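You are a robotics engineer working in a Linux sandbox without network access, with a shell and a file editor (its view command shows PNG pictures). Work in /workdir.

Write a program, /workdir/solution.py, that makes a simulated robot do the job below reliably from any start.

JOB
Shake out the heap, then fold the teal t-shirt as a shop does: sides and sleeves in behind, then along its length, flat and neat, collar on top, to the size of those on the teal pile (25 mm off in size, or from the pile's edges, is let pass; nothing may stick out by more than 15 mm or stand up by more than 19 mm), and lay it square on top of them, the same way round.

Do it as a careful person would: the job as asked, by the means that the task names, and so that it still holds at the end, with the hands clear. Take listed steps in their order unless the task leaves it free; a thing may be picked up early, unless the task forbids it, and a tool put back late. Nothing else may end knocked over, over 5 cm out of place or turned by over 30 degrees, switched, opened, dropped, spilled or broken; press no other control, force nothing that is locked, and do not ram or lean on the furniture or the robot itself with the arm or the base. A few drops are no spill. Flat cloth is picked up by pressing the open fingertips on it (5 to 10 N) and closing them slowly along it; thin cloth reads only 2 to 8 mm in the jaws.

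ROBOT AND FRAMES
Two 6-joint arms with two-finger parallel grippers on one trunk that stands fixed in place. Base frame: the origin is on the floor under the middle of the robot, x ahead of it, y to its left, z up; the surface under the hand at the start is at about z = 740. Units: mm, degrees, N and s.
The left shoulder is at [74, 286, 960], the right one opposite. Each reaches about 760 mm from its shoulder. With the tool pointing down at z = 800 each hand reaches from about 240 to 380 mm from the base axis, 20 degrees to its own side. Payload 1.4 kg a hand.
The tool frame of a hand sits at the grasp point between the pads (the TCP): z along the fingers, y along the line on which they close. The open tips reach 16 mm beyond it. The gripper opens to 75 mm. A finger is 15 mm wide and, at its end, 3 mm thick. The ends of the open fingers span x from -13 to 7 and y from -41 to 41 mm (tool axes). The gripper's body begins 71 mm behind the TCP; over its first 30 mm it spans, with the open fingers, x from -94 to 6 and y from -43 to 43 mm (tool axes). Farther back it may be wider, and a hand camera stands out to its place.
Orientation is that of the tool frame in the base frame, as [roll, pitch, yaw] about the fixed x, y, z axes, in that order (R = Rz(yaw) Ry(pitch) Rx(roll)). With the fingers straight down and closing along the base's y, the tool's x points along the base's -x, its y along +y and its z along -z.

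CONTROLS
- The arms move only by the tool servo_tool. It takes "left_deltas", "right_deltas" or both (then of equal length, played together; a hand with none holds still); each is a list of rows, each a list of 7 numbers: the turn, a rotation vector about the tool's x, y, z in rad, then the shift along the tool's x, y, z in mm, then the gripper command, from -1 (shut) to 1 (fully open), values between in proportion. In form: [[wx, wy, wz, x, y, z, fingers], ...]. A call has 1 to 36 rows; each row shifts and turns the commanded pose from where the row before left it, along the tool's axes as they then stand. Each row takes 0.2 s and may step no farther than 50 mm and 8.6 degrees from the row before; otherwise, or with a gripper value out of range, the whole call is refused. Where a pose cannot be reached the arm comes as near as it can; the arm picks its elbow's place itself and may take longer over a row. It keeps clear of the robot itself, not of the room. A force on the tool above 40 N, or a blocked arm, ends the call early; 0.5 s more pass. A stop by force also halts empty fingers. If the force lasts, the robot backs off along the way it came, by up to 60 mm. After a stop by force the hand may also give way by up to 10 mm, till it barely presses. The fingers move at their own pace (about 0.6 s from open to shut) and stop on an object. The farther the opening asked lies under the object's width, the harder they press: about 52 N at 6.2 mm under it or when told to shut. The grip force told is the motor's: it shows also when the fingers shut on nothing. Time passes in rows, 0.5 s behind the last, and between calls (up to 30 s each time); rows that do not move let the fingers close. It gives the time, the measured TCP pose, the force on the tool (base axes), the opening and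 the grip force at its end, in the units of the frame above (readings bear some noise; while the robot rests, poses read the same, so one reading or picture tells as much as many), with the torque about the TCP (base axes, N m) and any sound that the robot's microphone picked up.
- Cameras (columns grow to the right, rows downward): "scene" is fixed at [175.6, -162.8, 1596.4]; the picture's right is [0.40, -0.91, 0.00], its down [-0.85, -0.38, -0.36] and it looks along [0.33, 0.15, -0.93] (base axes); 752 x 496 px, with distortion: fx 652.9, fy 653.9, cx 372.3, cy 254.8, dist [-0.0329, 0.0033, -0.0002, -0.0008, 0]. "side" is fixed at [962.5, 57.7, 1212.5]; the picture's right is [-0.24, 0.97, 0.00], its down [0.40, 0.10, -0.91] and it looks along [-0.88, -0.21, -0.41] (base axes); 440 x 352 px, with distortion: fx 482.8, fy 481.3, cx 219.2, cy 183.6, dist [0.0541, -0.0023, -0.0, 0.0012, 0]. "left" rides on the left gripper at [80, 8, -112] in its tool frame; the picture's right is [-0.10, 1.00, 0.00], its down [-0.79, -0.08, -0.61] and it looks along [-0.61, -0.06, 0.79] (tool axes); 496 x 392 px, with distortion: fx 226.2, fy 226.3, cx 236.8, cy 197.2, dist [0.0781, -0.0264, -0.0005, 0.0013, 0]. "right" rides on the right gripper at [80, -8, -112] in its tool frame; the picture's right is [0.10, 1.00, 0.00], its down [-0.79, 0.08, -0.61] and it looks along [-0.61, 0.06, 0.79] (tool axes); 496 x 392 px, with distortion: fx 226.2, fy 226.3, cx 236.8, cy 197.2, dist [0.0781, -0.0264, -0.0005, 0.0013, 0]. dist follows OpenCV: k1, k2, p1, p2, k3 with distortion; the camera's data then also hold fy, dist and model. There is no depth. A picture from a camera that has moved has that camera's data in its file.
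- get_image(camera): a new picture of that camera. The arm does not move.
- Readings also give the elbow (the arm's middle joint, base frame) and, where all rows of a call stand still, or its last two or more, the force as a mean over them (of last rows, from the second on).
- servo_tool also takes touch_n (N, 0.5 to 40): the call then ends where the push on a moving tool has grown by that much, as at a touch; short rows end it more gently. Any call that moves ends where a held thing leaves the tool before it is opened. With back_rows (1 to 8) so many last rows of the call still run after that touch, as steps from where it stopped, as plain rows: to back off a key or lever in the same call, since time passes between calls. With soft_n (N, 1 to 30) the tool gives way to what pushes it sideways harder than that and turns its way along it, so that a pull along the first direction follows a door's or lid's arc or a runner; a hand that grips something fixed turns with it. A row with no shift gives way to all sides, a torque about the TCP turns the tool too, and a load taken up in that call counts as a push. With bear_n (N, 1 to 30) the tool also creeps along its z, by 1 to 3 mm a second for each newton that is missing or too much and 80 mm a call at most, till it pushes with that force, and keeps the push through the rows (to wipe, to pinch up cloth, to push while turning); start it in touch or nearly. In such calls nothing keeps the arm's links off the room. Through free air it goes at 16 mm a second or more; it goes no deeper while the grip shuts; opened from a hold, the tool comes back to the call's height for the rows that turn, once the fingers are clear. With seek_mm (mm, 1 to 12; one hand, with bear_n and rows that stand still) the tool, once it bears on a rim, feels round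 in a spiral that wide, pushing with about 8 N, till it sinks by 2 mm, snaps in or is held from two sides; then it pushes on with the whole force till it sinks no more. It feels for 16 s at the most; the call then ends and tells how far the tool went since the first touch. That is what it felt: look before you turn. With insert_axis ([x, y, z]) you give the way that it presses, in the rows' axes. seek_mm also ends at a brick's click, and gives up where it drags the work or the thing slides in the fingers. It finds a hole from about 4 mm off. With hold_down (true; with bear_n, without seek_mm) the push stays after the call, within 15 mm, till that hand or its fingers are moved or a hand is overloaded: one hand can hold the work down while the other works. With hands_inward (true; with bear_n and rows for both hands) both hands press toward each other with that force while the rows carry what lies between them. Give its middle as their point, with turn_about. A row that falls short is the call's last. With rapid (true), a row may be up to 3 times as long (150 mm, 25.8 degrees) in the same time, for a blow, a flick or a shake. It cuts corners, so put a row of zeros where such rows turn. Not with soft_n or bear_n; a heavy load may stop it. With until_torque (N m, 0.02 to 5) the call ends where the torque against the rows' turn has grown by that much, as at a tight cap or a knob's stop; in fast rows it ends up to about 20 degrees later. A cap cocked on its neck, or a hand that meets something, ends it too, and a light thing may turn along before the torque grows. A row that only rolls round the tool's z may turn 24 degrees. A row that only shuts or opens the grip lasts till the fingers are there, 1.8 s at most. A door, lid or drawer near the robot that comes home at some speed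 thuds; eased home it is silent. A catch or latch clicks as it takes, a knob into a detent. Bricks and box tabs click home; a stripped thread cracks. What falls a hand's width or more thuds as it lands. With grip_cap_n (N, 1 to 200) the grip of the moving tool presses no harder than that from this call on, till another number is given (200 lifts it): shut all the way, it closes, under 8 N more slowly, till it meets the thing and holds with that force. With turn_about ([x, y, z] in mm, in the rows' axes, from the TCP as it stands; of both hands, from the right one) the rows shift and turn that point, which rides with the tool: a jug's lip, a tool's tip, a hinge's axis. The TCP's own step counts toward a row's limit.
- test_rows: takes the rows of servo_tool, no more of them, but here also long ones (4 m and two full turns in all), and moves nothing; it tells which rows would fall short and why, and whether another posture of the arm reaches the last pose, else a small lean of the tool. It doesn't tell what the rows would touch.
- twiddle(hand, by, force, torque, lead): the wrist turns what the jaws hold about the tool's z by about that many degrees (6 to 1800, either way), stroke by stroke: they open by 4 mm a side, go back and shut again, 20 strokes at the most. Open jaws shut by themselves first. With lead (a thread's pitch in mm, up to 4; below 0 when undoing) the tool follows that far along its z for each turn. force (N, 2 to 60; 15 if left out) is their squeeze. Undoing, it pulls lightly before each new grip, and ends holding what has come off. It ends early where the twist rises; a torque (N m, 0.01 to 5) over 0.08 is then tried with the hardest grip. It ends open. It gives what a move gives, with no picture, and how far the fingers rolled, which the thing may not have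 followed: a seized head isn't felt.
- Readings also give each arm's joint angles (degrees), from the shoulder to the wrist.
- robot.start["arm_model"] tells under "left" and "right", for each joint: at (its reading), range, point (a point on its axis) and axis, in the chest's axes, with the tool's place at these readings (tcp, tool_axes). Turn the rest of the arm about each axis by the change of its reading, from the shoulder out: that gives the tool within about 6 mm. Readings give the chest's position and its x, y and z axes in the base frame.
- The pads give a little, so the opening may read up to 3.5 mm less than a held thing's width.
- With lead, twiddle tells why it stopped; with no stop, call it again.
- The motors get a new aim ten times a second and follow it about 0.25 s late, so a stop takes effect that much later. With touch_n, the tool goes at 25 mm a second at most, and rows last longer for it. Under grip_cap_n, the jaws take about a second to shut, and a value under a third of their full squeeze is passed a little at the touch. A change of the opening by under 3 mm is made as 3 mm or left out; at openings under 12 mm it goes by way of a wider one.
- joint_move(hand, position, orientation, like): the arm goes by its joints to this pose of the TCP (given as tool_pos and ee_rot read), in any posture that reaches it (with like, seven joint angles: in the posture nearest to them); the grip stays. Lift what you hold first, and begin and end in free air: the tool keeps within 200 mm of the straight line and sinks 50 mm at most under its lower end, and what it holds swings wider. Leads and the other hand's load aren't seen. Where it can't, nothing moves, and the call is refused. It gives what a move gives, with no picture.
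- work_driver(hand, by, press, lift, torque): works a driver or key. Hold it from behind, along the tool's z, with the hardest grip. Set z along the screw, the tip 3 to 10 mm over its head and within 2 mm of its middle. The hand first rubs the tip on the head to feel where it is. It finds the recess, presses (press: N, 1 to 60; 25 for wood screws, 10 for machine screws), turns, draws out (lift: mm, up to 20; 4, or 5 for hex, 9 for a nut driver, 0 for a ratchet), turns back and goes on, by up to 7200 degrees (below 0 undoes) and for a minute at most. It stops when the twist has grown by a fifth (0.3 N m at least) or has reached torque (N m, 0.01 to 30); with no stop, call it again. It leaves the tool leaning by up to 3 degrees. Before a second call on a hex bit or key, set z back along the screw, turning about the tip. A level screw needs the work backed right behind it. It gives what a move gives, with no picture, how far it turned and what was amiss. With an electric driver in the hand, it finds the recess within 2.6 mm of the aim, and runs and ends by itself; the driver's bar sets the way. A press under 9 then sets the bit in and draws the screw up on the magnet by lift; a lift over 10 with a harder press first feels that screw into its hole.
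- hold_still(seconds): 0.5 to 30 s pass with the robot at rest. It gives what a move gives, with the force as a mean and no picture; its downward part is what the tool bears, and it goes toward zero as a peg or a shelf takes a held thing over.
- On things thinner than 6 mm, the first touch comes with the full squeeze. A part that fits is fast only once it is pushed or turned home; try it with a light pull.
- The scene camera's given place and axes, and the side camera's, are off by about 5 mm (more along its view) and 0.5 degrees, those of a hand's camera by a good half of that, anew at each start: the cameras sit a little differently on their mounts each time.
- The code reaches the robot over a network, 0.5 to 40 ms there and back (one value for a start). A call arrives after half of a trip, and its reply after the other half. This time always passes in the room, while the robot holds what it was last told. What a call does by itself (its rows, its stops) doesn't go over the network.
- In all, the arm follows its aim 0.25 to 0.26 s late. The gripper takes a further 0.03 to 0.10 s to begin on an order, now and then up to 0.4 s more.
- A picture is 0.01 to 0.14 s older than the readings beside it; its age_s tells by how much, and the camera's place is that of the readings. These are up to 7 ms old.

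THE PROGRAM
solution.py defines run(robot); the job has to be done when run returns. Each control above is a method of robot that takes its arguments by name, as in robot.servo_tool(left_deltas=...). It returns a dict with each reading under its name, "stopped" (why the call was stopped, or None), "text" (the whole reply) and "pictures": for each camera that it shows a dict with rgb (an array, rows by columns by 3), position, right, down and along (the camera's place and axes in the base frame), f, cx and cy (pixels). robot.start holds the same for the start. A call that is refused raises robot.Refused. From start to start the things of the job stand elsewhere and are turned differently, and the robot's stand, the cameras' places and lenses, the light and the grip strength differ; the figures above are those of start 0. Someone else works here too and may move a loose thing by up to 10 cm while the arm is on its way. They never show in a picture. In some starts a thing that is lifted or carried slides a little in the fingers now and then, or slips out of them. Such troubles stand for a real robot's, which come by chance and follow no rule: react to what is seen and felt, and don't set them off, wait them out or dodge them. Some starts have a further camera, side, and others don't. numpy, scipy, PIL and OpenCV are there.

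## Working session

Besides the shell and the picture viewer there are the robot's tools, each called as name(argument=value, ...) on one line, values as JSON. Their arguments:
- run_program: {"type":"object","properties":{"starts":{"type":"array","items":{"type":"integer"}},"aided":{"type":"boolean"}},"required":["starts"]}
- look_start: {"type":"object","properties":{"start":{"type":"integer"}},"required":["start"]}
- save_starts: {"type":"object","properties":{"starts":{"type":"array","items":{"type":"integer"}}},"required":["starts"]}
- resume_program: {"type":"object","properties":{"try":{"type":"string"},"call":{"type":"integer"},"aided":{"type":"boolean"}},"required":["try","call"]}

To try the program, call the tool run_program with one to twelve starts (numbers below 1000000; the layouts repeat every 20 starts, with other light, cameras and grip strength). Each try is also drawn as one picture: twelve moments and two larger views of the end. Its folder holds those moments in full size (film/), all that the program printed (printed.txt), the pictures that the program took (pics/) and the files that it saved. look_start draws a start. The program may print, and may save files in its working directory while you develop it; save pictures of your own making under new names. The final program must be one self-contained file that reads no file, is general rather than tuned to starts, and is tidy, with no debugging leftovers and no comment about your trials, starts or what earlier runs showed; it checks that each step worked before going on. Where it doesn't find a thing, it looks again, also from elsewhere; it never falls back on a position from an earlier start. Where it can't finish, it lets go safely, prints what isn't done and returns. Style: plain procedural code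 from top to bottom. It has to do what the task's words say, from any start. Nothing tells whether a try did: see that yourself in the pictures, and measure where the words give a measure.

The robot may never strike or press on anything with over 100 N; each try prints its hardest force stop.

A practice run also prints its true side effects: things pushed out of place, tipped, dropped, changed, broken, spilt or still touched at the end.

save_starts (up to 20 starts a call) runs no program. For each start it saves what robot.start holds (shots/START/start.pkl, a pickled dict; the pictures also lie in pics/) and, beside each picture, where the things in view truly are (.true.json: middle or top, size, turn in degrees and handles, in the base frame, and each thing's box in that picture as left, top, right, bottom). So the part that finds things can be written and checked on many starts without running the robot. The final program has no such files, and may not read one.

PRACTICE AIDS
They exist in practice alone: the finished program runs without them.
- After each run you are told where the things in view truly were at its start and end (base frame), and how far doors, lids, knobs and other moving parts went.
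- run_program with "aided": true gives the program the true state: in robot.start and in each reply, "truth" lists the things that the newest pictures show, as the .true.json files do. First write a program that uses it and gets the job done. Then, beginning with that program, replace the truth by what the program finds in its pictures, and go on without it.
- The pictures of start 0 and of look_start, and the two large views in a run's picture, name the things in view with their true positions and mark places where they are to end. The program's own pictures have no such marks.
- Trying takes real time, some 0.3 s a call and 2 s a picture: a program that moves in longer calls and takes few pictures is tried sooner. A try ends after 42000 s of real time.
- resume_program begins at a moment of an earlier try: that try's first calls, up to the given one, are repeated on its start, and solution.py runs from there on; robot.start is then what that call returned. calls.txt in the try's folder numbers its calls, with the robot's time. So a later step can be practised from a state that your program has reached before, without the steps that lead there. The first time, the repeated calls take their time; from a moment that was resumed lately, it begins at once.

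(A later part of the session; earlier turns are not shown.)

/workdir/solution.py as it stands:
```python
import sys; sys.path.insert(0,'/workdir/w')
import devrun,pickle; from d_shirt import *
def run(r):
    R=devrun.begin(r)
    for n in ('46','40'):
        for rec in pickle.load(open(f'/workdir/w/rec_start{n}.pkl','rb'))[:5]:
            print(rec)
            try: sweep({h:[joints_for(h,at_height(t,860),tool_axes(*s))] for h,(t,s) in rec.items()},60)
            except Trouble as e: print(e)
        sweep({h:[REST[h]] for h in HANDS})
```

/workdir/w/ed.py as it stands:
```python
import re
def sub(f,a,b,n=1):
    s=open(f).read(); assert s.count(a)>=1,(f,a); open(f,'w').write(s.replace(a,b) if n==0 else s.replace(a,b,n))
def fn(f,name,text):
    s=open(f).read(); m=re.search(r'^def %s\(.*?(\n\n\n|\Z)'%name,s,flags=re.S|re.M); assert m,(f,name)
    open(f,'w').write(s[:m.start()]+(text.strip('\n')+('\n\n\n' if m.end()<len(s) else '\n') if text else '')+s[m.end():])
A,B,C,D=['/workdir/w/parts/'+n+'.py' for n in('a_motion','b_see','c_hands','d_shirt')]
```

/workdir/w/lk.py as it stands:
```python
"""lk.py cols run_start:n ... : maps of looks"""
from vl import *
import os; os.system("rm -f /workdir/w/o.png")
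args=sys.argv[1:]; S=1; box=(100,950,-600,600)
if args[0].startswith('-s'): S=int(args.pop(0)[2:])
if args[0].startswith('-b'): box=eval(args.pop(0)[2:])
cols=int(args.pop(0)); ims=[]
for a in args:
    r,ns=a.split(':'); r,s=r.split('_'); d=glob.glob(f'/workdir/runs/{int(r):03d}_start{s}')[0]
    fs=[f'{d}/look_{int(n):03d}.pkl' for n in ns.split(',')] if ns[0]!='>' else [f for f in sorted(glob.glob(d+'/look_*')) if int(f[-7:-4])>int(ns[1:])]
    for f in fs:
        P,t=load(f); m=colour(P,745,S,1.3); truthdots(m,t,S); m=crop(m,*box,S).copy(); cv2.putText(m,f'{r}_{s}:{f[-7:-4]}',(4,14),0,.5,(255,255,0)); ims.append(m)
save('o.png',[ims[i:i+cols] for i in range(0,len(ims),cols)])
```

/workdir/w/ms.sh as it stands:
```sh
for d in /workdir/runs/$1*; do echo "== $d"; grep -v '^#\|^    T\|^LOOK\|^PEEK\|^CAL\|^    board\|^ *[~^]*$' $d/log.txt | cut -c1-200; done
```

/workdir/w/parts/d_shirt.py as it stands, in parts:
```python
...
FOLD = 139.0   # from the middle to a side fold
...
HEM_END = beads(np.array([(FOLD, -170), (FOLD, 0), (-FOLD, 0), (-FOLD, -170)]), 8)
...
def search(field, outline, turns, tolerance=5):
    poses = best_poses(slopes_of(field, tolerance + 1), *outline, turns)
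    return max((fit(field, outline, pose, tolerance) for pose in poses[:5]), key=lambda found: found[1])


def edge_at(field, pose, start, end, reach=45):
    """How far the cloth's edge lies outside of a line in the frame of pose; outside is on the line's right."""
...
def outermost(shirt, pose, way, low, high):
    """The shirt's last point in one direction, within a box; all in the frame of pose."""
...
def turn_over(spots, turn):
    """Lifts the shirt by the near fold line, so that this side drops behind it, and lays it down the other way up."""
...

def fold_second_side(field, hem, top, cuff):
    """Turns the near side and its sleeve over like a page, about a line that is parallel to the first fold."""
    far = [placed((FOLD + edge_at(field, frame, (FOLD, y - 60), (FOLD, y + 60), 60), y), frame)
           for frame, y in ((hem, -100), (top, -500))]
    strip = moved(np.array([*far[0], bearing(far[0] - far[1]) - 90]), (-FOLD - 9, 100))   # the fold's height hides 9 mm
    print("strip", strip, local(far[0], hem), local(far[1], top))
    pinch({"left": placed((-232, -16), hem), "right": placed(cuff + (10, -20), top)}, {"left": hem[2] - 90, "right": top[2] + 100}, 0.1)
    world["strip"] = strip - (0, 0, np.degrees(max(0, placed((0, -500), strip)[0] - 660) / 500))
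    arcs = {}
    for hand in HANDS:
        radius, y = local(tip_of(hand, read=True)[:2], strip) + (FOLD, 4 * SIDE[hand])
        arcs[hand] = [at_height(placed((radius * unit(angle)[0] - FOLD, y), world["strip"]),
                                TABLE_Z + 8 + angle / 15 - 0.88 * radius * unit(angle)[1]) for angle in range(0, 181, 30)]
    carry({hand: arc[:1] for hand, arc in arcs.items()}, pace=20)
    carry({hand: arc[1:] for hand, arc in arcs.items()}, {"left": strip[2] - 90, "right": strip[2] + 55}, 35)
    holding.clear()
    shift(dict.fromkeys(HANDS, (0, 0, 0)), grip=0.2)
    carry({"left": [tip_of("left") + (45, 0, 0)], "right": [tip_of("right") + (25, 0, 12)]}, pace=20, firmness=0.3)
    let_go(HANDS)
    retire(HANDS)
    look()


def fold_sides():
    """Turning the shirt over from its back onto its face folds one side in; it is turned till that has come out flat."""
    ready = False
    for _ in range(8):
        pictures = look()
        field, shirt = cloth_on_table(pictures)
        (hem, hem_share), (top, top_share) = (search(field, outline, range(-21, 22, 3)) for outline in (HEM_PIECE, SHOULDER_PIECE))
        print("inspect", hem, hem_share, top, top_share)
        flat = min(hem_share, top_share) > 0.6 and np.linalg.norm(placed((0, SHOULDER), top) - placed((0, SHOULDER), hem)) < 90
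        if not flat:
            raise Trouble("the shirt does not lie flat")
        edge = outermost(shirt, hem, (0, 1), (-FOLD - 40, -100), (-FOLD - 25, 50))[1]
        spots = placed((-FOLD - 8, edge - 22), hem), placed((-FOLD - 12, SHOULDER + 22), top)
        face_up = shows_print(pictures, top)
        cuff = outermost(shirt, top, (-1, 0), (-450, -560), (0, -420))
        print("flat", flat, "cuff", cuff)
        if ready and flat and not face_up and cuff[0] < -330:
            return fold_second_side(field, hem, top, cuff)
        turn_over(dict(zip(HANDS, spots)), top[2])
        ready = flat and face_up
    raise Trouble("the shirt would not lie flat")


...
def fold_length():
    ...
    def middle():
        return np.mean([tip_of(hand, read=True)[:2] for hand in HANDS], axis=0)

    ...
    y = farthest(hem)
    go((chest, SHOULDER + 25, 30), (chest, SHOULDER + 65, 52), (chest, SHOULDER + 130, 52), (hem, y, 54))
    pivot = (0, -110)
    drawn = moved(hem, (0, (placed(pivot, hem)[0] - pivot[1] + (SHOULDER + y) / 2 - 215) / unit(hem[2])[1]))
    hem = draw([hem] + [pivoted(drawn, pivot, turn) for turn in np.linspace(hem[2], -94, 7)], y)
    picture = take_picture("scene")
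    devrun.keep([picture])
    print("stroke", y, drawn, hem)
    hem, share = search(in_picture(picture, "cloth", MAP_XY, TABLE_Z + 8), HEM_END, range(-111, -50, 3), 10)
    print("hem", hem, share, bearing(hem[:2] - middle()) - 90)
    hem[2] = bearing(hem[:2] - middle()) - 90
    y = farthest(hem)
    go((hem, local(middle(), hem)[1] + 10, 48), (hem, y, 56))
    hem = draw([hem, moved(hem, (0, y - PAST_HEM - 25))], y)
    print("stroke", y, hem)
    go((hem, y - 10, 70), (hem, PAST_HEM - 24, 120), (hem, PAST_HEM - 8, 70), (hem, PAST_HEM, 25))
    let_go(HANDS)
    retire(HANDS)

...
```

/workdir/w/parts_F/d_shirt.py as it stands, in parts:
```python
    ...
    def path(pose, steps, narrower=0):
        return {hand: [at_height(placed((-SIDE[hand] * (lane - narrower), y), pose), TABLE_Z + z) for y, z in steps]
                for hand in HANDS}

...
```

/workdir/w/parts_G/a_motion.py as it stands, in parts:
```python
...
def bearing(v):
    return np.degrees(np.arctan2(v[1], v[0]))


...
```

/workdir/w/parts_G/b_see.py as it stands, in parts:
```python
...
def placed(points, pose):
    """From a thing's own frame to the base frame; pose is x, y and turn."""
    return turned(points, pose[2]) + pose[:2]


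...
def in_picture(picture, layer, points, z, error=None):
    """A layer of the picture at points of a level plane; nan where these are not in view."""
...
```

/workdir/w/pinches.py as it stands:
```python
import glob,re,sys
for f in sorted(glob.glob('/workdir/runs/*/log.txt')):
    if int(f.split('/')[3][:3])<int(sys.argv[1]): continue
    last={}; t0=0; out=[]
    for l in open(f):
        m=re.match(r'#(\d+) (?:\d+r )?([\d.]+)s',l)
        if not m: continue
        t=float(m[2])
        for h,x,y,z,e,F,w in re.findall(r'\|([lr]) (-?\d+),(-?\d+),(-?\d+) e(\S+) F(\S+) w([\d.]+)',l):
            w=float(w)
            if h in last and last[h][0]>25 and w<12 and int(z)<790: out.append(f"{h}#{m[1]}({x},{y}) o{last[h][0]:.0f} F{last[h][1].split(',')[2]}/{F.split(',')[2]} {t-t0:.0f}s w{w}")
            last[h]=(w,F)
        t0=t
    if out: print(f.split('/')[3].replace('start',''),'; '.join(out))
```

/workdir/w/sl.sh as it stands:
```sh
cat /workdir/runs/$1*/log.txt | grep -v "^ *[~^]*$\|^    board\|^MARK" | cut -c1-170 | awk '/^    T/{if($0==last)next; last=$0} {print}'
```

```bash
cd /workdir; sh w/sl.sh 068
```

```text
#1 1r 1.5s 5R  |l 332,262,1108 e-3,1,-4 F-2,2,-2 w0.0 |r 338,-299,1113 e1,1,2 F1,0,0 w0.0
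{'left': (array([ 252.2, -130.5,  714.8]), (-68.72043564560238, 12.000000000000012)), 'right': (array([ 433.8, -306.5,  722.3]), (111.27956435439762, 15.000000000000002))
#2 3r 4.0s 10R  |l 252,-131,864 e-0,-0,4 F-2,4,-1 w0.0 |r 436,-306,865 e2,1,5 F-1,1,1 w0.0
{'left': (array([425.5,  50. , 794. ]), (-43.87257946487924, 26.999999999999954)), 'right': (array([ 607.9, -125.3,  794. ]), (81.12742053512079, 39.0))}
#3 2r 5.8s 6R  |l 423,50,855 e-3,-0,-5 F2,-1,-1 w0.0 |r 602,-130,861 e1,-3,3 F-3,-1,-0 w0.0
{'left': (array([425.5,  50. , 740. ]), (-43.87257946487924, 26.999999999999982)), 'right': (array([ 607.9, -125.3,  740. ]), (86.12742053512079, 42.00000000000002))}
#4 1r 6.5s 1  |l 424,51,855 e-1,1,-5 F1,0,-0 w0.0 |r 595,-125,860 e0,3,4 F-3,-0,0 w0.0
{'left': (array([346.2, 226.9, 736. ]), (-94.00000000000001, 26.999999999999996)), 'right': (array([327.2, -45.5, 736. ]), (86.0, 26.99999999999998))}
#5 16r 8.4s 7R  |l 348,226,858 e2,-1,-2 F0,-2,-0 w0.0 |r 327,-42,856 e-0,3,-4 F4,2,0 w0.0
{'left': (array([667.6, 226.1, 796. ]), (-63.47191487491912, 44.99999999999998)), 'right': (array([674.4, -26.9, 796. ]), (61.528085125080906, 54.000000000000014))}
#6 17r 10.7s 8R  |l 654,224,861 e1,-2,5 F-2,-1,0 w0.0 |r 667,-28,865 e1,1,6 F-3,-1,2 w0.0
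#7 1r 12.4s 6R  |l 337,263,1118 e2,2,7 F-0,-1,1 w0.0 |r 339,-296,1113 e2,4,2 F0,0,1 w0.0
{'left': (array([ 252.3, -185.7,  717. ]), (-58.720434641314725, 11.999999999999966)), 'right': (array([ 433.8, -361.6,  721.8]), (106.27956535868526, 11.999999999999995)
#8 3r 15.4s 12R  |l 252,-185,860 e0,0,-0 F1,-3,-1 w0.0 |r 436,-362,864 e2,-0,4 F-2,0,0 w0.0
{'left': (array([418.6, -12.2, 794. ]), (-43.87257967496075, 27.000000000000036)), 'right': (array([ 601. , -187.6,  794. ]), (131.12742032503928, -6.000000000000006))}
#9 5r 16.9s 5R  |l 422,-13,856 e3,-1,-4 F3,-4,0 w0.0 |r 600,-189,864 e2,-0,5 F-2,0,0 w0.0
{'left': (array([418.6, -12.2, 740. ]), (-43.87257967496075, 26.999999999999957)), 'right': (array([ 601. , -187.6,  740. ]), (131.12742032503928, -2.999999999999997))}
#10 8r 17.6s 1  |l 421,-11,854 e3,1,-6 F1,-1,-0 w0.0 |r 595,-189,862 e2,1,4 F-0,1,0 w0.0
{'left': (array([341.2, 177.7, 736. ]), (-94.0, 26.999999999999993)), 'right': (array([322.2, -94.6, 736. ]), (81.0, 26.999999999999993))}
#11 11r 19.5s 7R  |l 342,177,858 e1,-0,-2 F1,-1,-0 w0.0 |r 323,-96,858 e1,-2,-2 F3,1,-0 w0.0
{'left': (array([679.6, 171.9, 796. ]), (-59.3707958087754, 47.999999999999986)), 'right': (array([682.4, -81.1, 796. ]), (60.6292041912246, 54.00000000000002))}
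#12 4r 21.9s 9R  |l 673,170,862 e1,-2,4 F1,-0,-0 w0.0 |r 678,-82,865 e-1,-0,5 F-5,-2,1 w0.0
#13 2r 23.6s 6R  |l 333,263,1120 e-1,2,8 F0,2,2 w0.0 |r 342,-298,1113 e5,2,2 F0,1,1 w0.0
```

```bash
cd /workdir; cp -r w/parts w/parts_H; python3 - <<'E'
import sys; sys.path.insert(0,'w')
from ed import *
sub(D,'''def fold_second_side(field, hem, top, cuff):''','''def fold_second_side(hem, top, cuff, fold):''')
sub(D,'''    far = [placed((FOLD + edge_at(field, frame, (FOLD, y - 60), (FOLD, y + 60), 60), y), frame)
           for frame, y in ((hem, -100), (top, -500))]
''','''    far = placed(fold[0], hem), placed(fold[1], top)
''')
sub(D,'''        print("flat", flat, "cuff", cuff)
        if ready and flat and not face_up and cuff[0] < -330:
            return fold_second_side(field, hem, top, cuff)
        turn_over(dict(zip(HANDS, spots)), top[2])
        ready = flat and face_up
''','''        fold = [outermost(shirt, frame, (1, 0), (0, y - 10), (450, y + 10)) for frame, y in ((hem, -100), (top, -500))]
        print("cuff", cuff, "fold", fold)
        if ready and not face_up and cuff[0] < -330 and all(FOLD - 6 < x < FOLD + 45 for x, _ in fold):
            fold = [(x + edge_at(field, frame, (x, y - 60), (x, y + 60)), y) for frame, (x, y) in zip((hem, top), fold)]
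            return fold_second_side(hem, top, cuff, fold)
        turn_over(dict(zip(HANDS, spots)), top[2])
        ready = face_up
''')
sub(D,'''    hem, share = search(in_picture(picture, "cloth", MAP_XY, TABLE_Z + 8), HEM_END, range(-111, -50, 3), 10)
    print("hem", hem, share, bearing(hem[:2] - middle()) - 90)
''','''    seen, share = search(in_picture(picture, "cloth", MAP_XY, TABLE_Z + 8), HEM_END, range(-111, -50, 3), 10)
    print("hem", seen, share, bearing(seen[:2] - middle()) - 90)
    hem = seen if share > 0.4 else hem
''')
E
python3 w/mk.py 037_start25 91 'rest(fold_sides)'
```

```text
(no output)
```

run_program(starts=[46,58], aided=true)

```text
start 46: the program ran to its end; ended at 369 s after 252 calls; force stops 0; side effects: shirt board was pushed out of place; picture: runs/069_start46/film.png
truly, at the start (base frame, mm): teal t-shirt middle [518.0, -56.0, 784.0], its own corners (two of the hem, then the upper outer ends) [[507.0, 37.0, 744.0], [537.0, -67.0, 742.0], [390.0, 19.0, 752.0], [576.0, 14.0, 741.0]], the middle of its top edge [491.0, -167.0, 745.0], 12% lying open; smoked cupboard door middle [-99.0, 448.0, 1228.0], turned to 0.0 degrees (shut 0.0, open 110.0)
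truly, at the end (base frame, mm): teal t-shirt middle [666.0, -63.0, 748.0], its own corners (two of the hem, then the upper outer ends) [[576.0, 294.0, 742.0], [809.0, 263.0, 748.0], [686.0, -268.0, 756.0], [514.0, -117.0, 741.0]], the middle of its top edge [655.0, -352.0, 742.0], 65% lying open; folded teal t-shirt middle [384.0, -590.0, 777.0], turned -89.0 degrees
truly, parts that move: smoked cupboard door turns from 0 (shut) to 110 (open) degrees: 0 at the start, 0 to 0 on the way, 0 at the end

start 58: the program ran to its end; ended at 264 s after 178 calls; force stops 0; side effects: shirt board was pushed out of place; picture: runs/069_start58/film.png
truly, at the start (base frame, mm): teal t-shirt middle [512.0, 26.0, 784.0], its own corners (two of the hem, then the upper outer ends) [[488.0, 117.0, 744.0], [533.0, 19.0, 742.0], [375.0, 83.0, 752.0], [559.0, 105.0, 741.0]], the middle of its top edge [501.0, -87.0, 745.0], 12% lying open; folded teal t-shirt middle [504.0, -418.0, 777.0], turned -70.0 degrees; folded teal t-shirt middle [511.0, -421.0, 758.0], turned -72.0 degrees; shirt board middle [513.0, -420.0, 744.0], turned -71.0 degrees
truly, at the end (base frame, mm): teal t-shirt middle [657.0, -67.0, 749.0], its own corners (two of the hem, then the upper outer ends) [[567.0, 262.0, 742.0], [812.0, 273.0, 748.0], [671.0, -252.0, 761.0], [520.0, -181.0, 741.0]], the middle of its top edge [631.0, -350.0, 742.0], 66% lying open
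truly, parts that move: smoked cupboard door turns from 0 (shut) to 110 (open) degrees: 0 at the start, 0 to 0 on the way, 0 at the end
```

```bash
cd /workdir; sh w/ms.sh 069
```

```text
== /workdir/runs/069_start46
[445. 290.   0.]
MARK cal 22 07:07:20
room [ 384.2 -605.7    0. ] 568.1937244280639
board [ 431.9 -492.6    3.5] goal [ 384.2 -605.7    0. ]
MARK make_room 34 07:07:52
MARK take_heap 46 07:08:47
diagonal 788.7503881539888
lay 740 75 788.7503881539888
lay 270 490 788.7503881539888
sleeve [905.5 252.8 -44.5] 0.900990099009901
MARK take_one_side 82 07:18:42
side 618.7449661982422
side 619.1568190504105
lay 820 100 619.1568190504105
lay 270 620 619.1568190504105
MARK spread_out 94 07:21:38
inspect [675.1 249.2   1. ] 0.9322033898305084 [661.3 253.3   3.1] 0.9111111111111111
print 0.24921630094043887
cuff [-356.2 -483.5] fold [array([ 184.5, -101.1]), array([ 190.7, -500.5])]
lay 795 45 639.0892604271147
lay 290 535 639.0892604271147
inspect [671.6 295.4   1.3] 1.0 [722.3 288.5  -2. ] 0.8888888888888888
print 0.0
cuff [-337.6 -460.4] fold [array([ 159.9, -100.3]), array([ 128.8, -500.6])]
lay 795 45 629.8755214631212
lay 280 535 629.8755214631212
inspect [682.3 288.7   3.3] 0.9322033898305084 [725.5 284.9  -2.7] 0.7777777777777778
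print 0.05329153605015674
cuff [-335.6 -504.8] fold [array([ 142.8, -102.6]), array([ 131.8, -500.5])]
lay 795 45 616.7967220484752
lay 280 535 616.7967220484752
inspect [669.  291.3   4.2] 1.0 [821.5 277.   -9.1] 0.7555555555555555
print 0.0
cuff [-342.8 -497.7] fold [array([162.8, -99.9]), array([  98.7, -501.4])]
lay 795 45 629.3906621953188
lay 280 535 629.3906621953188
inspect [678.3 281.7   5.4] 0.847457627118644 [849.8 254.4 -17.5] 0.6444444444444445
print 0.05642633228840126
cuff [-265.6 -555.3] fold [array([144.2, -99.9]), array([ 135. , -501.2])]
lay 795 45 578.4574116009828
lay 280 535 578.4574116009828
inspect [679.9 287.7  -4.7] 0.8983050847457628 [708.8 311.   -5.9] 0.6222222222222222
print 0.0
cuff [-278.2 -486.2] fold [array([ 157.3, -100. ]), array([ 172.6, -500.7])]
lay 795 45 605.309379176474
lay 290 535 605.309379176474
inspect [697.2 288.    0.5] 0.7627118644067796 [809.6 295.6 -13. ] 0.6666666666666666
print 0.0
cuff [-275.  -426.8] fold [array([ 130.7, -100.3]), array([ 120.6, -501.8])]
lay 795 45 603.8375214895119
lay 290 535 603.8375214895119
inspect [687.2 296.6   3.4] 0.8135593220338984 [826.9 285.3 -10.8] 0.5555555555555556
Traceback (most recent call last):
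  File "solution.py", line 15, in run
    return steps(*ALL)
  File "solution.py", line 9, in steps
    for f in fs: f(); mark(f.__name__)
  File "/workdir/w/parts/d_shirt.py", line 285, in fold_sides
    raise Trouble("the shirt does not lie flat")
a_motion.Trouble: the shirt does not lie flat
== /workdir/runs/069_start58
[445. 290.   0.]
MARK cal 22 07:07:22
room [ 487. -607.    0.] 633.4995723081487
board [ 510.9 -418.8   19.1] goal [ 487. -607.    0.]
board [ 493.1 -569.1    9.2] goal [ 487. -607.    0.]
MARK make_room 46 07:08:17
MARK take_heap 58 07:09:16
diagonal 778.5947970926591
lay 740 75 778.5947970926591
lay 270 490 778.5947970926591
sleeve [912.8 262.5 -46.1] 0.6039603960396039
MARK take_one_side 93 07:20:02
side 607.1543495943724
side 610.6115082619267
lay 820 100 610.6115082619267
lay 280 620 610.6115082619267
MARK spread_out 105 07:22:50
inspect [679.4 257.9   3.6] 0.6610169491525424 [694.2 275.3   1.5] 0.8444444444444444
print 0.34169278996865204
cuff [-330.7 -495.1] fold [array([ 152.4, -102.2]), array([ 148.5, -503.3])]
lay 795 45 609.7366144449454
lay 280 535 609.7366144449454
inspect [666.4 279.7   1.3] 0.7627118644067796 [735.3 284.7  -4.7] 0.7555555555555555
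print 0.0
cuff [-302.6 -482.4] fold [array([ 154.7, -101.1]), array([ 122.3, -500.7])]
lay 795 45 624.0287206904595
lay 270 535 624.0287206904595
inspect [686.8 289.4   2. ] 1.0 [792.7 288.5  -9.8] 0.6666666666666666
print 0.034482758620689655
cuff [-250.3 -425.1] fold [array([ 130.8, -101.4]), array([ 113.5, -506.1])]
lay 795 45 598.7466457134509
lay 270 535 598.7466457134509
inspect [688.5 288.4  -2.5] 0.576271186440678 [569.4 294.3  22.6] 0.5555555555555556
Traceback (most recent call last):
  File "solution.py", line 15, in run
    return steps(*ALL)
  File "solution.py", line 9, in steps
    for f in fs: f(); mark(f.__name__)
  File "/workdir/w/parts/d_shirt.py", line 285, in fold_sides
    raise Trouble("the shirt does not lie flat")
a_motion.Trouble: the shirt does not lie flat
```

```bash
cd /workdir; python3 w/lk.py -s1 -b200,950,-480,400 4 '69_46:>94' '69_58:>105'; python3 w/pinches.py 69
```

```text
069_46 r#46(397,-0) o52 F10/9 1s w2.7; l#59(473,-172) o53 F7/8 1s w2.3; r#82(349,-14) o53 F8/6 2s w2.7; l#105(535,228) o51 F10/8 6s w4.3; r#105(550,-375) o50 F8/7 6s w3.5; l#126(529,275) o51 F7/6 6s w3.1; r#126(558,-325) o51 F8/9 6s w3.5; l#147(541,262) o51 F8/8 2s w3.1; r#147(553,-327) o51 F7/8 2s w3.9; l#168(529,264) o51 F7/4 6s w3.5; r#168(585,-312) o50 F8/6 6s w3.1; l#190(540,249) o50 F7/4 2s w3.5; r#190(541,-293) o51 F7/8 2s w3.1; l#212(534,280) o51 F8/8 6s w4.3; r#212(520,-289) o51 F10/7 6s w2.3; l#234(557,272) o50 F8/7 2s w3.9; r#234(549,-275) o51 F10/9 2s w4.3
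069_58 r#58(381,90) o52 F8/8 1s w2.9; l#71(461,-132) o52 F10/6 6s w3.5; r#93(340,28) o53 F8/5 1s w3.1; l#117(538,227) o51 F8/4 6s w3.5; r#117(571,-348) o51 F11/10 6s w3.8; l#138(521,250) o51 F8/6 6s w3.5; r#138(551,-320) o51 F7/7 6s w4.6; l#161(547,266) o51 F8/6 6s w3.8; r#161(561,-294) o51 F9/7 6s w5.2
```

View /workdir/w/o.png

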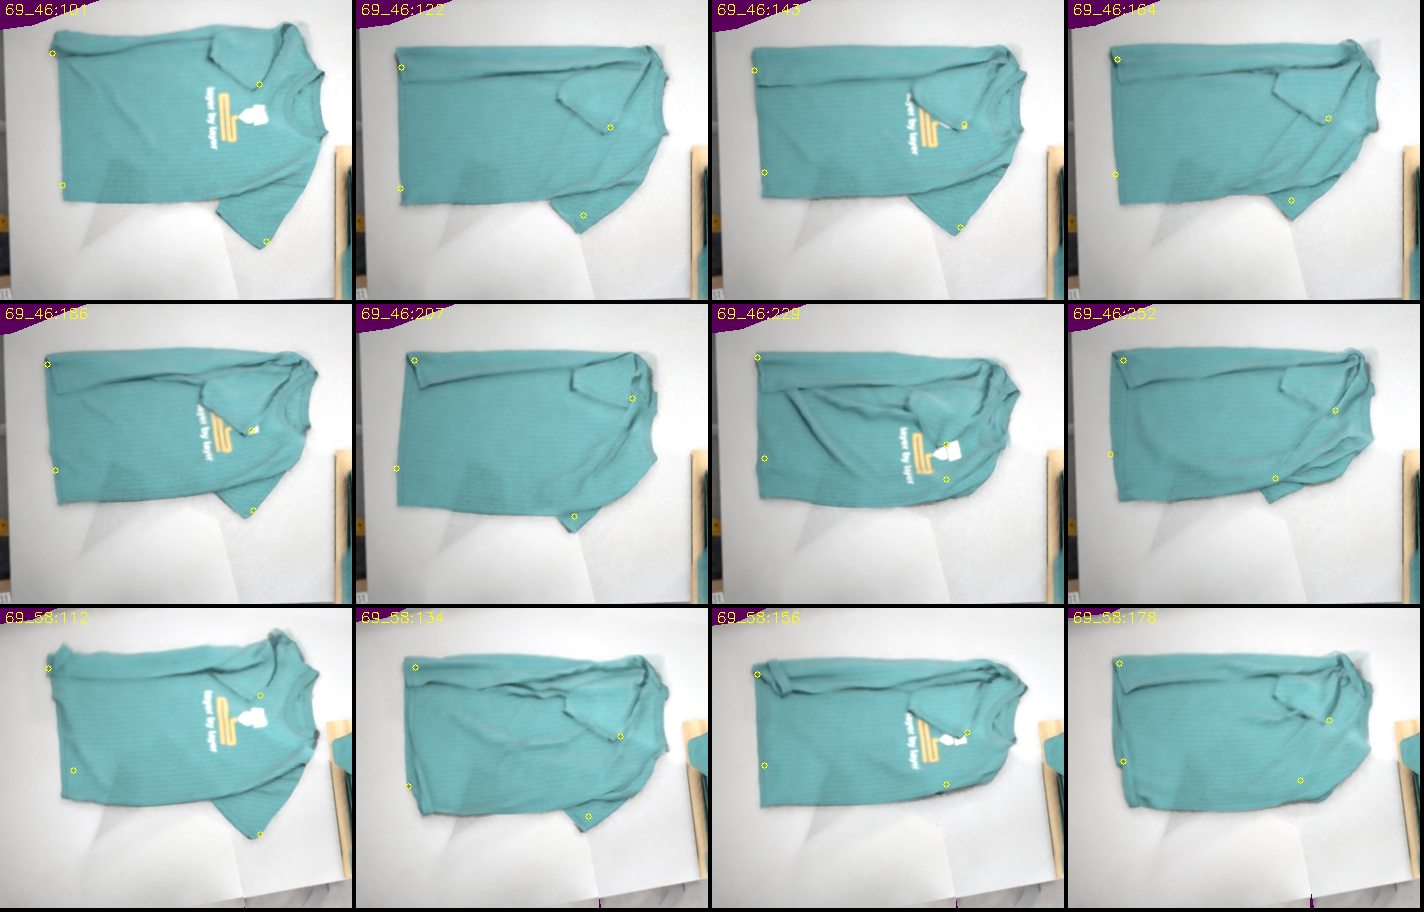

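```bash
cd /workdir; ls runs/069_start46/snap* runs/069_start58/snap* | xargs -n1 basename | tr '\n' ' '; sh w/sl.sh 069_start46 | sed -n '/^#102/,/^#123/p'; cat w/sn.py; cat w/lk.py; nproc
```

```text
snap_070_side.png snap_072_side.png snap_089_side.png snap_091_side.png snap_110_side.png snap_112_side.png snap_131_side.png snap_133_side.png snap_152_side.png snap_154_side.png snap_174_side.png snap_176_side.png snap_195_side.png snap_197_side.png snap_217_side.png snap_219_side.png snap_240_side.png snap_242_side.png snap_081_side.png snap_083_side.png snap_100_side.png snap_102_side.png snap_122_side.png snap_124_side.png snap_144_side.png snap_146_side.png snap_166_side.png snap_168_side.png #102 2r 136.9s 7R  |l 529,230,833 e1,-0,8 F0,-0,1 w50.7 |r 543,-374,829 e0,1,8 F-2,1,0 w50.3
#103 3r 137.8s 2  |l 532,231,781 e4,0,8 F-0,0,1 w50.7 |r 544,-375,777 e1,-0,8 F-3,0,1 w50.3
#104 10r 138.9s 3  |l 531,230,760 e6,-0,23 F1,0,10 w51.1 |r 545,-375,758 e3,-0,26 F1,-2,8 w50.3
#105 67r 144.4s 1  |l 535,228,761 e11,-3,23 F-1,0,8 w4.3 |r 550,-375,758 e7,0,26 F0,-1,7 w3.5
#106 32r 147.2s 11R  |l 433,265,1318 e-1,-1,1 F-2,-0,-4 w3.9 |r 439,-322,1307 e-2,0,-3 F-2,-0,-5 w3.5
    T [[459, 298, 956], [442, 276, 1274], [431, -260, 1097], [529, -216, 834]] neck [446, -344, 1164] open 0.17 top 1311.0
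#107 7r 148.1s 1  |l 436,283,1313 e2,-8,-4 F2,-2,3 w3.9 |r 438,-341,1305 e-2,5,-4 F-1,2,-5 w3.5
#108 7r 148.8s 1  |l 437,293,1312 e3,-17,-6 F2,-3,4 w3.9 |r 442,-351,1299 e2,14,-9 F2,4,3 w3.5
lay 795 45 639.0892604271147
lay 290 535 639.0892604271147
#109 16r 150.5s 5  |l 272,284,1288 e-0,-11,-2 F-1,-3,0 w3.9 |r 280,-347,1283 e0,8,-2 F0,2,2 w3.5
    T [[260, 284, 931], [281, 291, 1242], [253, -239, 1099], [313, -205, 816]] neck [281, -362, 1139] open 0.16 top 1288.0
#111 43r 155.0s 19  |l 780,293,807 e1,-12,5 F3,-1,-1 w3.9 |r 781,-347,792 e-1,10,-1 F-7,1,1 w3.5
    T [[479, 290, 742], [779, 290, 757], [633, -239, 750], [413, -168, 741]] neck [683, -364, 743] open 0.69 top 796.0
#113 8r 155.9s 1  |l 780,298,808 e1,-6,6 F0,-1,0 w37.8 |r 782,-355,792 e-0,2,-0 F-2,0,0 w37.4
#114 10r 157.7s 6R  |l 808,304,939 e-2,-2,-16 F1,1,-2 w37.8 |r 815,-356,936 e1,1,-7 F7,-0,-2 w37.4
#115 3r 160.2s 10R  |l 332,264,1113 e-3,3,2 F0,-1,2 w37.8 |r 339,-302,1115 e2,-2,3 F2,-1,1 w37.4
#116 2r 162.5s 9R  |l 470,167,1037 e-1,-2,3 F-3,0,-2 w0.0 |r 349,-117,1103 e-2,-2,3 F0,-1,0 w0.0
#119 4r 166.1s 15R  |l 373,88,1201 e3,-2,-4 F0,-1,-1 w0.0 |r 442,-522,1092 e-2,-2,4 F-2,1,-2 w0.0
#122 2r 168.3s 8R  |l 335,259,1113 e1,-2,2 F-1,0,-1 w0.0 |r 336,-303,1111 e-1,-3,-0 F2,-0,3 w0.0
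LOOK 122
    T [[479, 290, 742], [782, 288, 746], [632, -235, 750], [413, -168, 741]] neck [685, -361, 743] open 0.73 top 781.0
inspect [671.6 295.4   1.3] 1.0 [722.3 288.5  -2. ] 0.8888888888888888
print 0.0
cuff [-337.6 -460.4] fold [array([ 159.9, -100.3]), array([ 128.8, -500.6])]
#123 2r 170.7s 7R  |l 525,276,833 e0,-1,8 F-0,1,0 w50.7 |r 551,-325,826 e1,2,6 F-6,2,1 w50.7
"""sn.py cols scale files...: crops round the teal"""
import sys,glob,cv2,numpy as np
cols,S=int(sys.argv[1]),int(sys.argv[2]); fs=sum([sorted(glob.glob('/workdir/runs/'+a)) for a in sys.argv[3:]],[]); ims=[]
for f in fs:
    im=cv2.imread(f); b,g,r=cv2.GaussianBlur(im,(0,0),2).astype(float).transpose(2,0,1); m=((g-r)/(g+r+20)>.2).astype(np.uint8)
    n,l,st,_=cv2.connectedComponentsWithStats(m); x,y,w,h=st[1+st[1:,4].argmax()][:4] if n>1 else (0,0,*im.shape[1::-1])
    s=int(max(w,h)*1.15+20); c=cv2.getRectSubPix(cv2.copyMakeBorder(im,400,400,400,400,0),(s,s),(400+x+w/2,400+y+h/2)); c=cv2.resize(c,(S,S),interpolation=cv2.INTER_CUBIC)
    c=(255*(c/255)**.7).astype(np.uint8); cv2.putText(c,f.split('/')[3][:3]+' '+f.split('/')[-1][5:-4],(4,14),0,.5,(0,255,255)); ims.append(c)
ims+=[ims[0]*0]*(-len(ims)%cols)
cv2.imwrite('/workdir/w/o2.png',np.vstack([np.hstack(ims[i:i+cols]) for i in range(0,len(ims),cols)]))
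"""lk.py cols run_start:n ... : maps of looks"""
from vl import *
import os; os.system("rm -f /workdir/w/o.png")
args=sys.argv[1:]; S=1; box=(100,950,-600,600)
if args[0].startswith('-s'): S=int(args.pop(0)[2:])
if args[0].startswith('-b'): box=eval(args.pop(0)[2:])
cols=int(args.pop(0)); ims=[]
for a in args:
    r,ns=a.split(':'); r,s=r.split('_'); d=glob.glob(f'/workdir/runs/{int(r):03d}_start{s}')[0]
    fs=[f'{d}/look_{int(n):03d}.pkl' for n in ns.split(',')] if ns[0]!='>' else [f for f in sorted(glob.glob(d+'/look_*')) if int(f[-7:-4])>int(ns[1:])]
    for f in fs:
        P,t=load(f); m=colour(P,745,S,1.3); truthdots(m,t,S); m=crop(m,*box,S).copy(); cv2.putText(m,f'{r}_{s}:{f[-7:-4]}',(4,14),0,.5,(255,255,0)); ims.append(m)
save('o.png',[ims[i:i+cols] for i in range(0,len(ims),cols)])
2
```

```bash
cd /workdir; python3 w/sn.py 4 380 '069_start46/snap_089*' '069_start46/snap_091*' '069_start46/snap_11*' '069_start58/snap_10*' '069_start58/snap_12*'; python3 w/lk.py -s2 -b350,900,-450,340 3 69_46:101,122 64_25:119 69_58:112,134 67_58:157 2>&1 | tail -1; ls runs/067_start58/look* runs/064_start25/look*
```

```text
FileNotFoundError: [Errno 2] No such file or directory: '/workdir/runs/067_start58/look_157.pkl'
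runs/064_start25/look_098.pkl
runs/064_start25/look_119.pkl
runs/064_start25/look_150.pkl
runs/064_start25/look_165.pkl
runs/064_start25/look_191.pkl
runs/064_start25/look_222.pkl
runs/064_start25/look_234.pkl
runs/064_start25/look_246.pkl
runs/064_start25/look_258.pkl
runs/064_start25/look_265.pkl
runs/064_start25/look_304.pkl
runs/064_start25/look_316.pkl
runs/064_start25/look_328.pkl
runs/067_start58/look_009.pkl
runs/067_start58/look_034.pkl
runs/067_start58/look_046.pkl
runs/067_start58/look_058.pkl
runs/067_start58/look_070.pkl
runs/067_start58/look_077.pkl
runs/067_start58/look_090.pkl
runs/067_start58/look_114.pkl
runs/067_start58/look_138.pkl
runs/067_start58/look_160.pkl
runs/067_start58/look_179.pkl
runs/067_start58/look_194.pkl
```

View /workdir/w/o2.png

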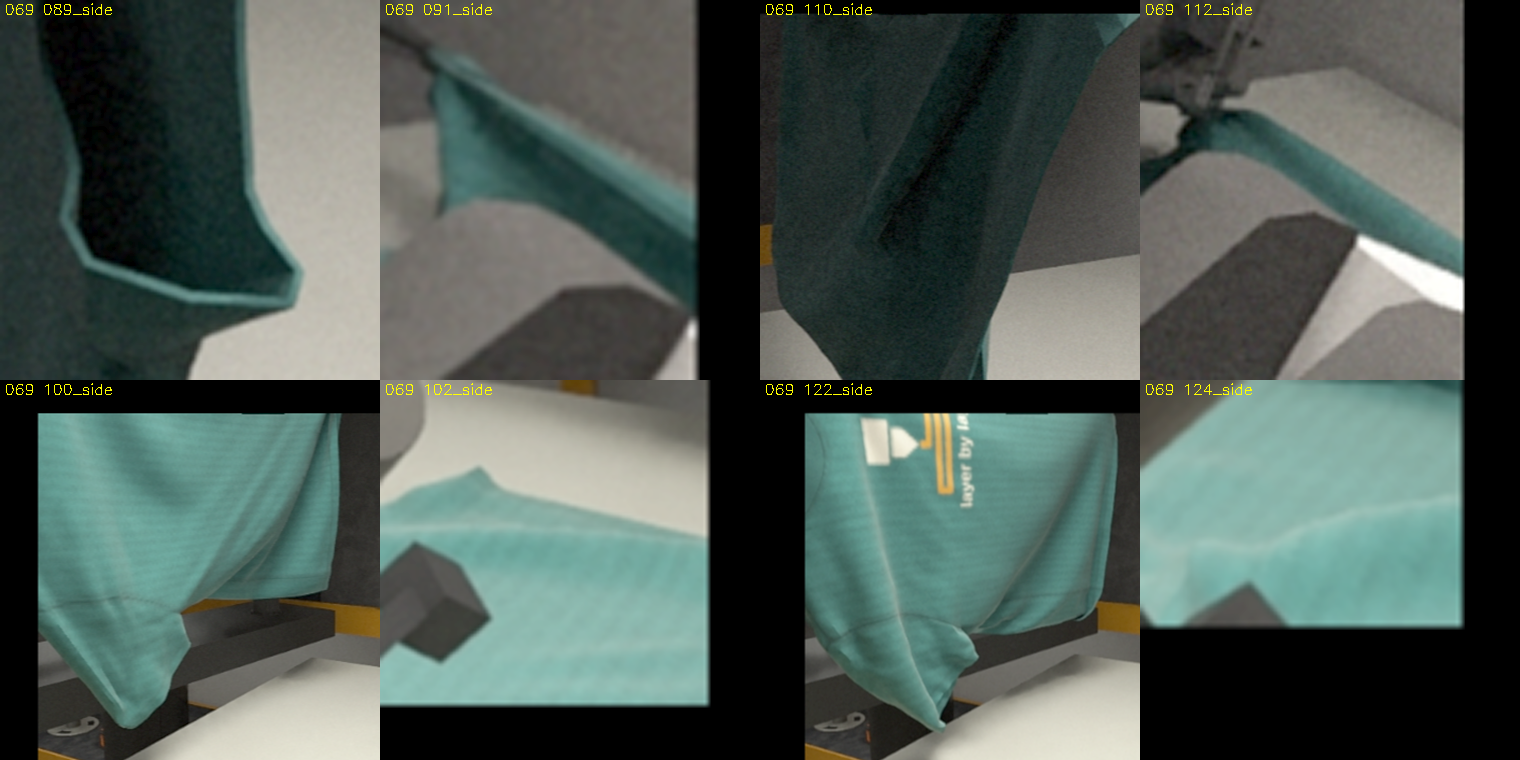

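```bash
cd /workdir; python3 w/lk.py -s2 -b350,900,-450,340 2 69_46:122 64_25:119 69_58:134 67_58:160 64_25:150 67_58:179 2>&1 | tail -1; cd w; cat hm.py; python3 hm.py 787 64_25:304
```

```text
"""hm.py run_start:n,... : height maps"""
from vl import *
def heights(P,base=740,top=66,res=1.25):
    f=chart(P,'teal',base+15); 
    if base<760: f=np.where(inside(MAP_XY,world['board'],BOARD_SIZE,-25),0,f)
    l,n=ndimage.label(f>.5); m=l==1+np.bincount(l.ravel())[1:].argmax(); pts=MAP_XY[m]; lo,hi=pts.min(0)-15,pts.max(0)+15
    G=np.moveaxis(np.mgrid[lo[0]:hi[0]:res,lo[1]:hi[1]:res],0,-1); mask=on_map(m,G)>.5
    for p in P:
        g=np.log(p['rgb'][...,1:].astype(np.float32).mean(2)+8); p['g']=g
    zs=np.arange(0,top,1.5); C=[]
    B=lambda a,s:cv2.GaussianBlur(a,(0,0),s)
    for z in zs:
        V=[]
        for p in P:
            v=in_picture(p,'g',G,base+z); ok=np.isfinite(v); w=(ok&(np.nan_to_num(in_picture(p,'teal',G,base+z))>.8)).astype(np.float32); w=cv2.erode(w,np.ones((3,3))); v=np.nan_to_num(v)*w
            v=(B(v,.8)/(B(w,.8)+1e-6)-B(v,5)/(B(w,5)+1e-6))*w; V.append((v/np.sqrt(B(v*v,4)+2e-5),w))
        s=sum(B(a*b,4) for i,(a,_) in enumerate(V) for b,_ in V[:i]); w=sum(B(a*b,4) for i,(_,a) in enumerate(V) for _,b in V[:i])
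        C.append(1-s/(w+.3))
    C=np.array(C).transpose(1,2,0); C[~mask]=np.minimum(zs/30,1)*.3; T=0
    pen=np.minimum(.03*np.abs(np.subtract.outer(zs,zs)/1.5)**2+.12*(1-np.eye(len(zs))),5).astype(np.float32)*3
    for k in range(4):
        A=np.rot90(C,k).copy()
        for i in range(1,len(A)): m_=(A[i-1][:,None,:]+pen).min(2); A[i]+=m_-m_.min(1,keepdims=True)
        T=T+np.rot90(A,-k)
    H=ndimage.median_filter(zs[T.argmin(2)],7); return G,H*mask,mask
def show(G,H,mask,label):
    im=cv2.applyColorMap((H/60*255).clip(0,255).astype(np.uint8),cv2.COLORMAP_TURBO); im[~mask]=0; im=cv2.resize(im[::-1,::-1],None,fx=1.5,fy=1.5); h=H[::-1,::-1]
    for i in range(20,h.shape[0],24):
        for j in range(20,h.shape[1],24):
            if h[i,j]: cv2.putText(im,'%d'%h[i,j],(int(j*1.5)-7,int(i*1.5)+4),0,.35,(0,0,0))
    cv2.putText(im,label,(4,12),0,.45,(255,255,255)); return im
if __name__=='__main__':
    ims=[]; base=740
    for a in sys.argv[1:]:
        if a.isdigit(): base=int(a); continue
        r,ns=a.split(':'); r,s=r.split('_')
        for n in ns.split(','):
            P,t=load(f'/workdir/runs/{int(r):03d}_start{s}/look_{int(n):03d}.pkl'); G,H,m=heights(P,base)
            ims.append(show(G,H,m,f"{r}_{s}:{n} true {t['teal t-shirt']['top_z']-base:.0f} med {np.median(H[m]):.0f} p99 {np.percentile(H[m],99):.0f}"))
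    h=max(i.shape[0] for i in ims); cv2.imwrite('/workdir/w/o3.png',np.hstack([np.pad(i,((0,h-i.shape[0]),(0,4),(0,0))) for i in ims]))
```

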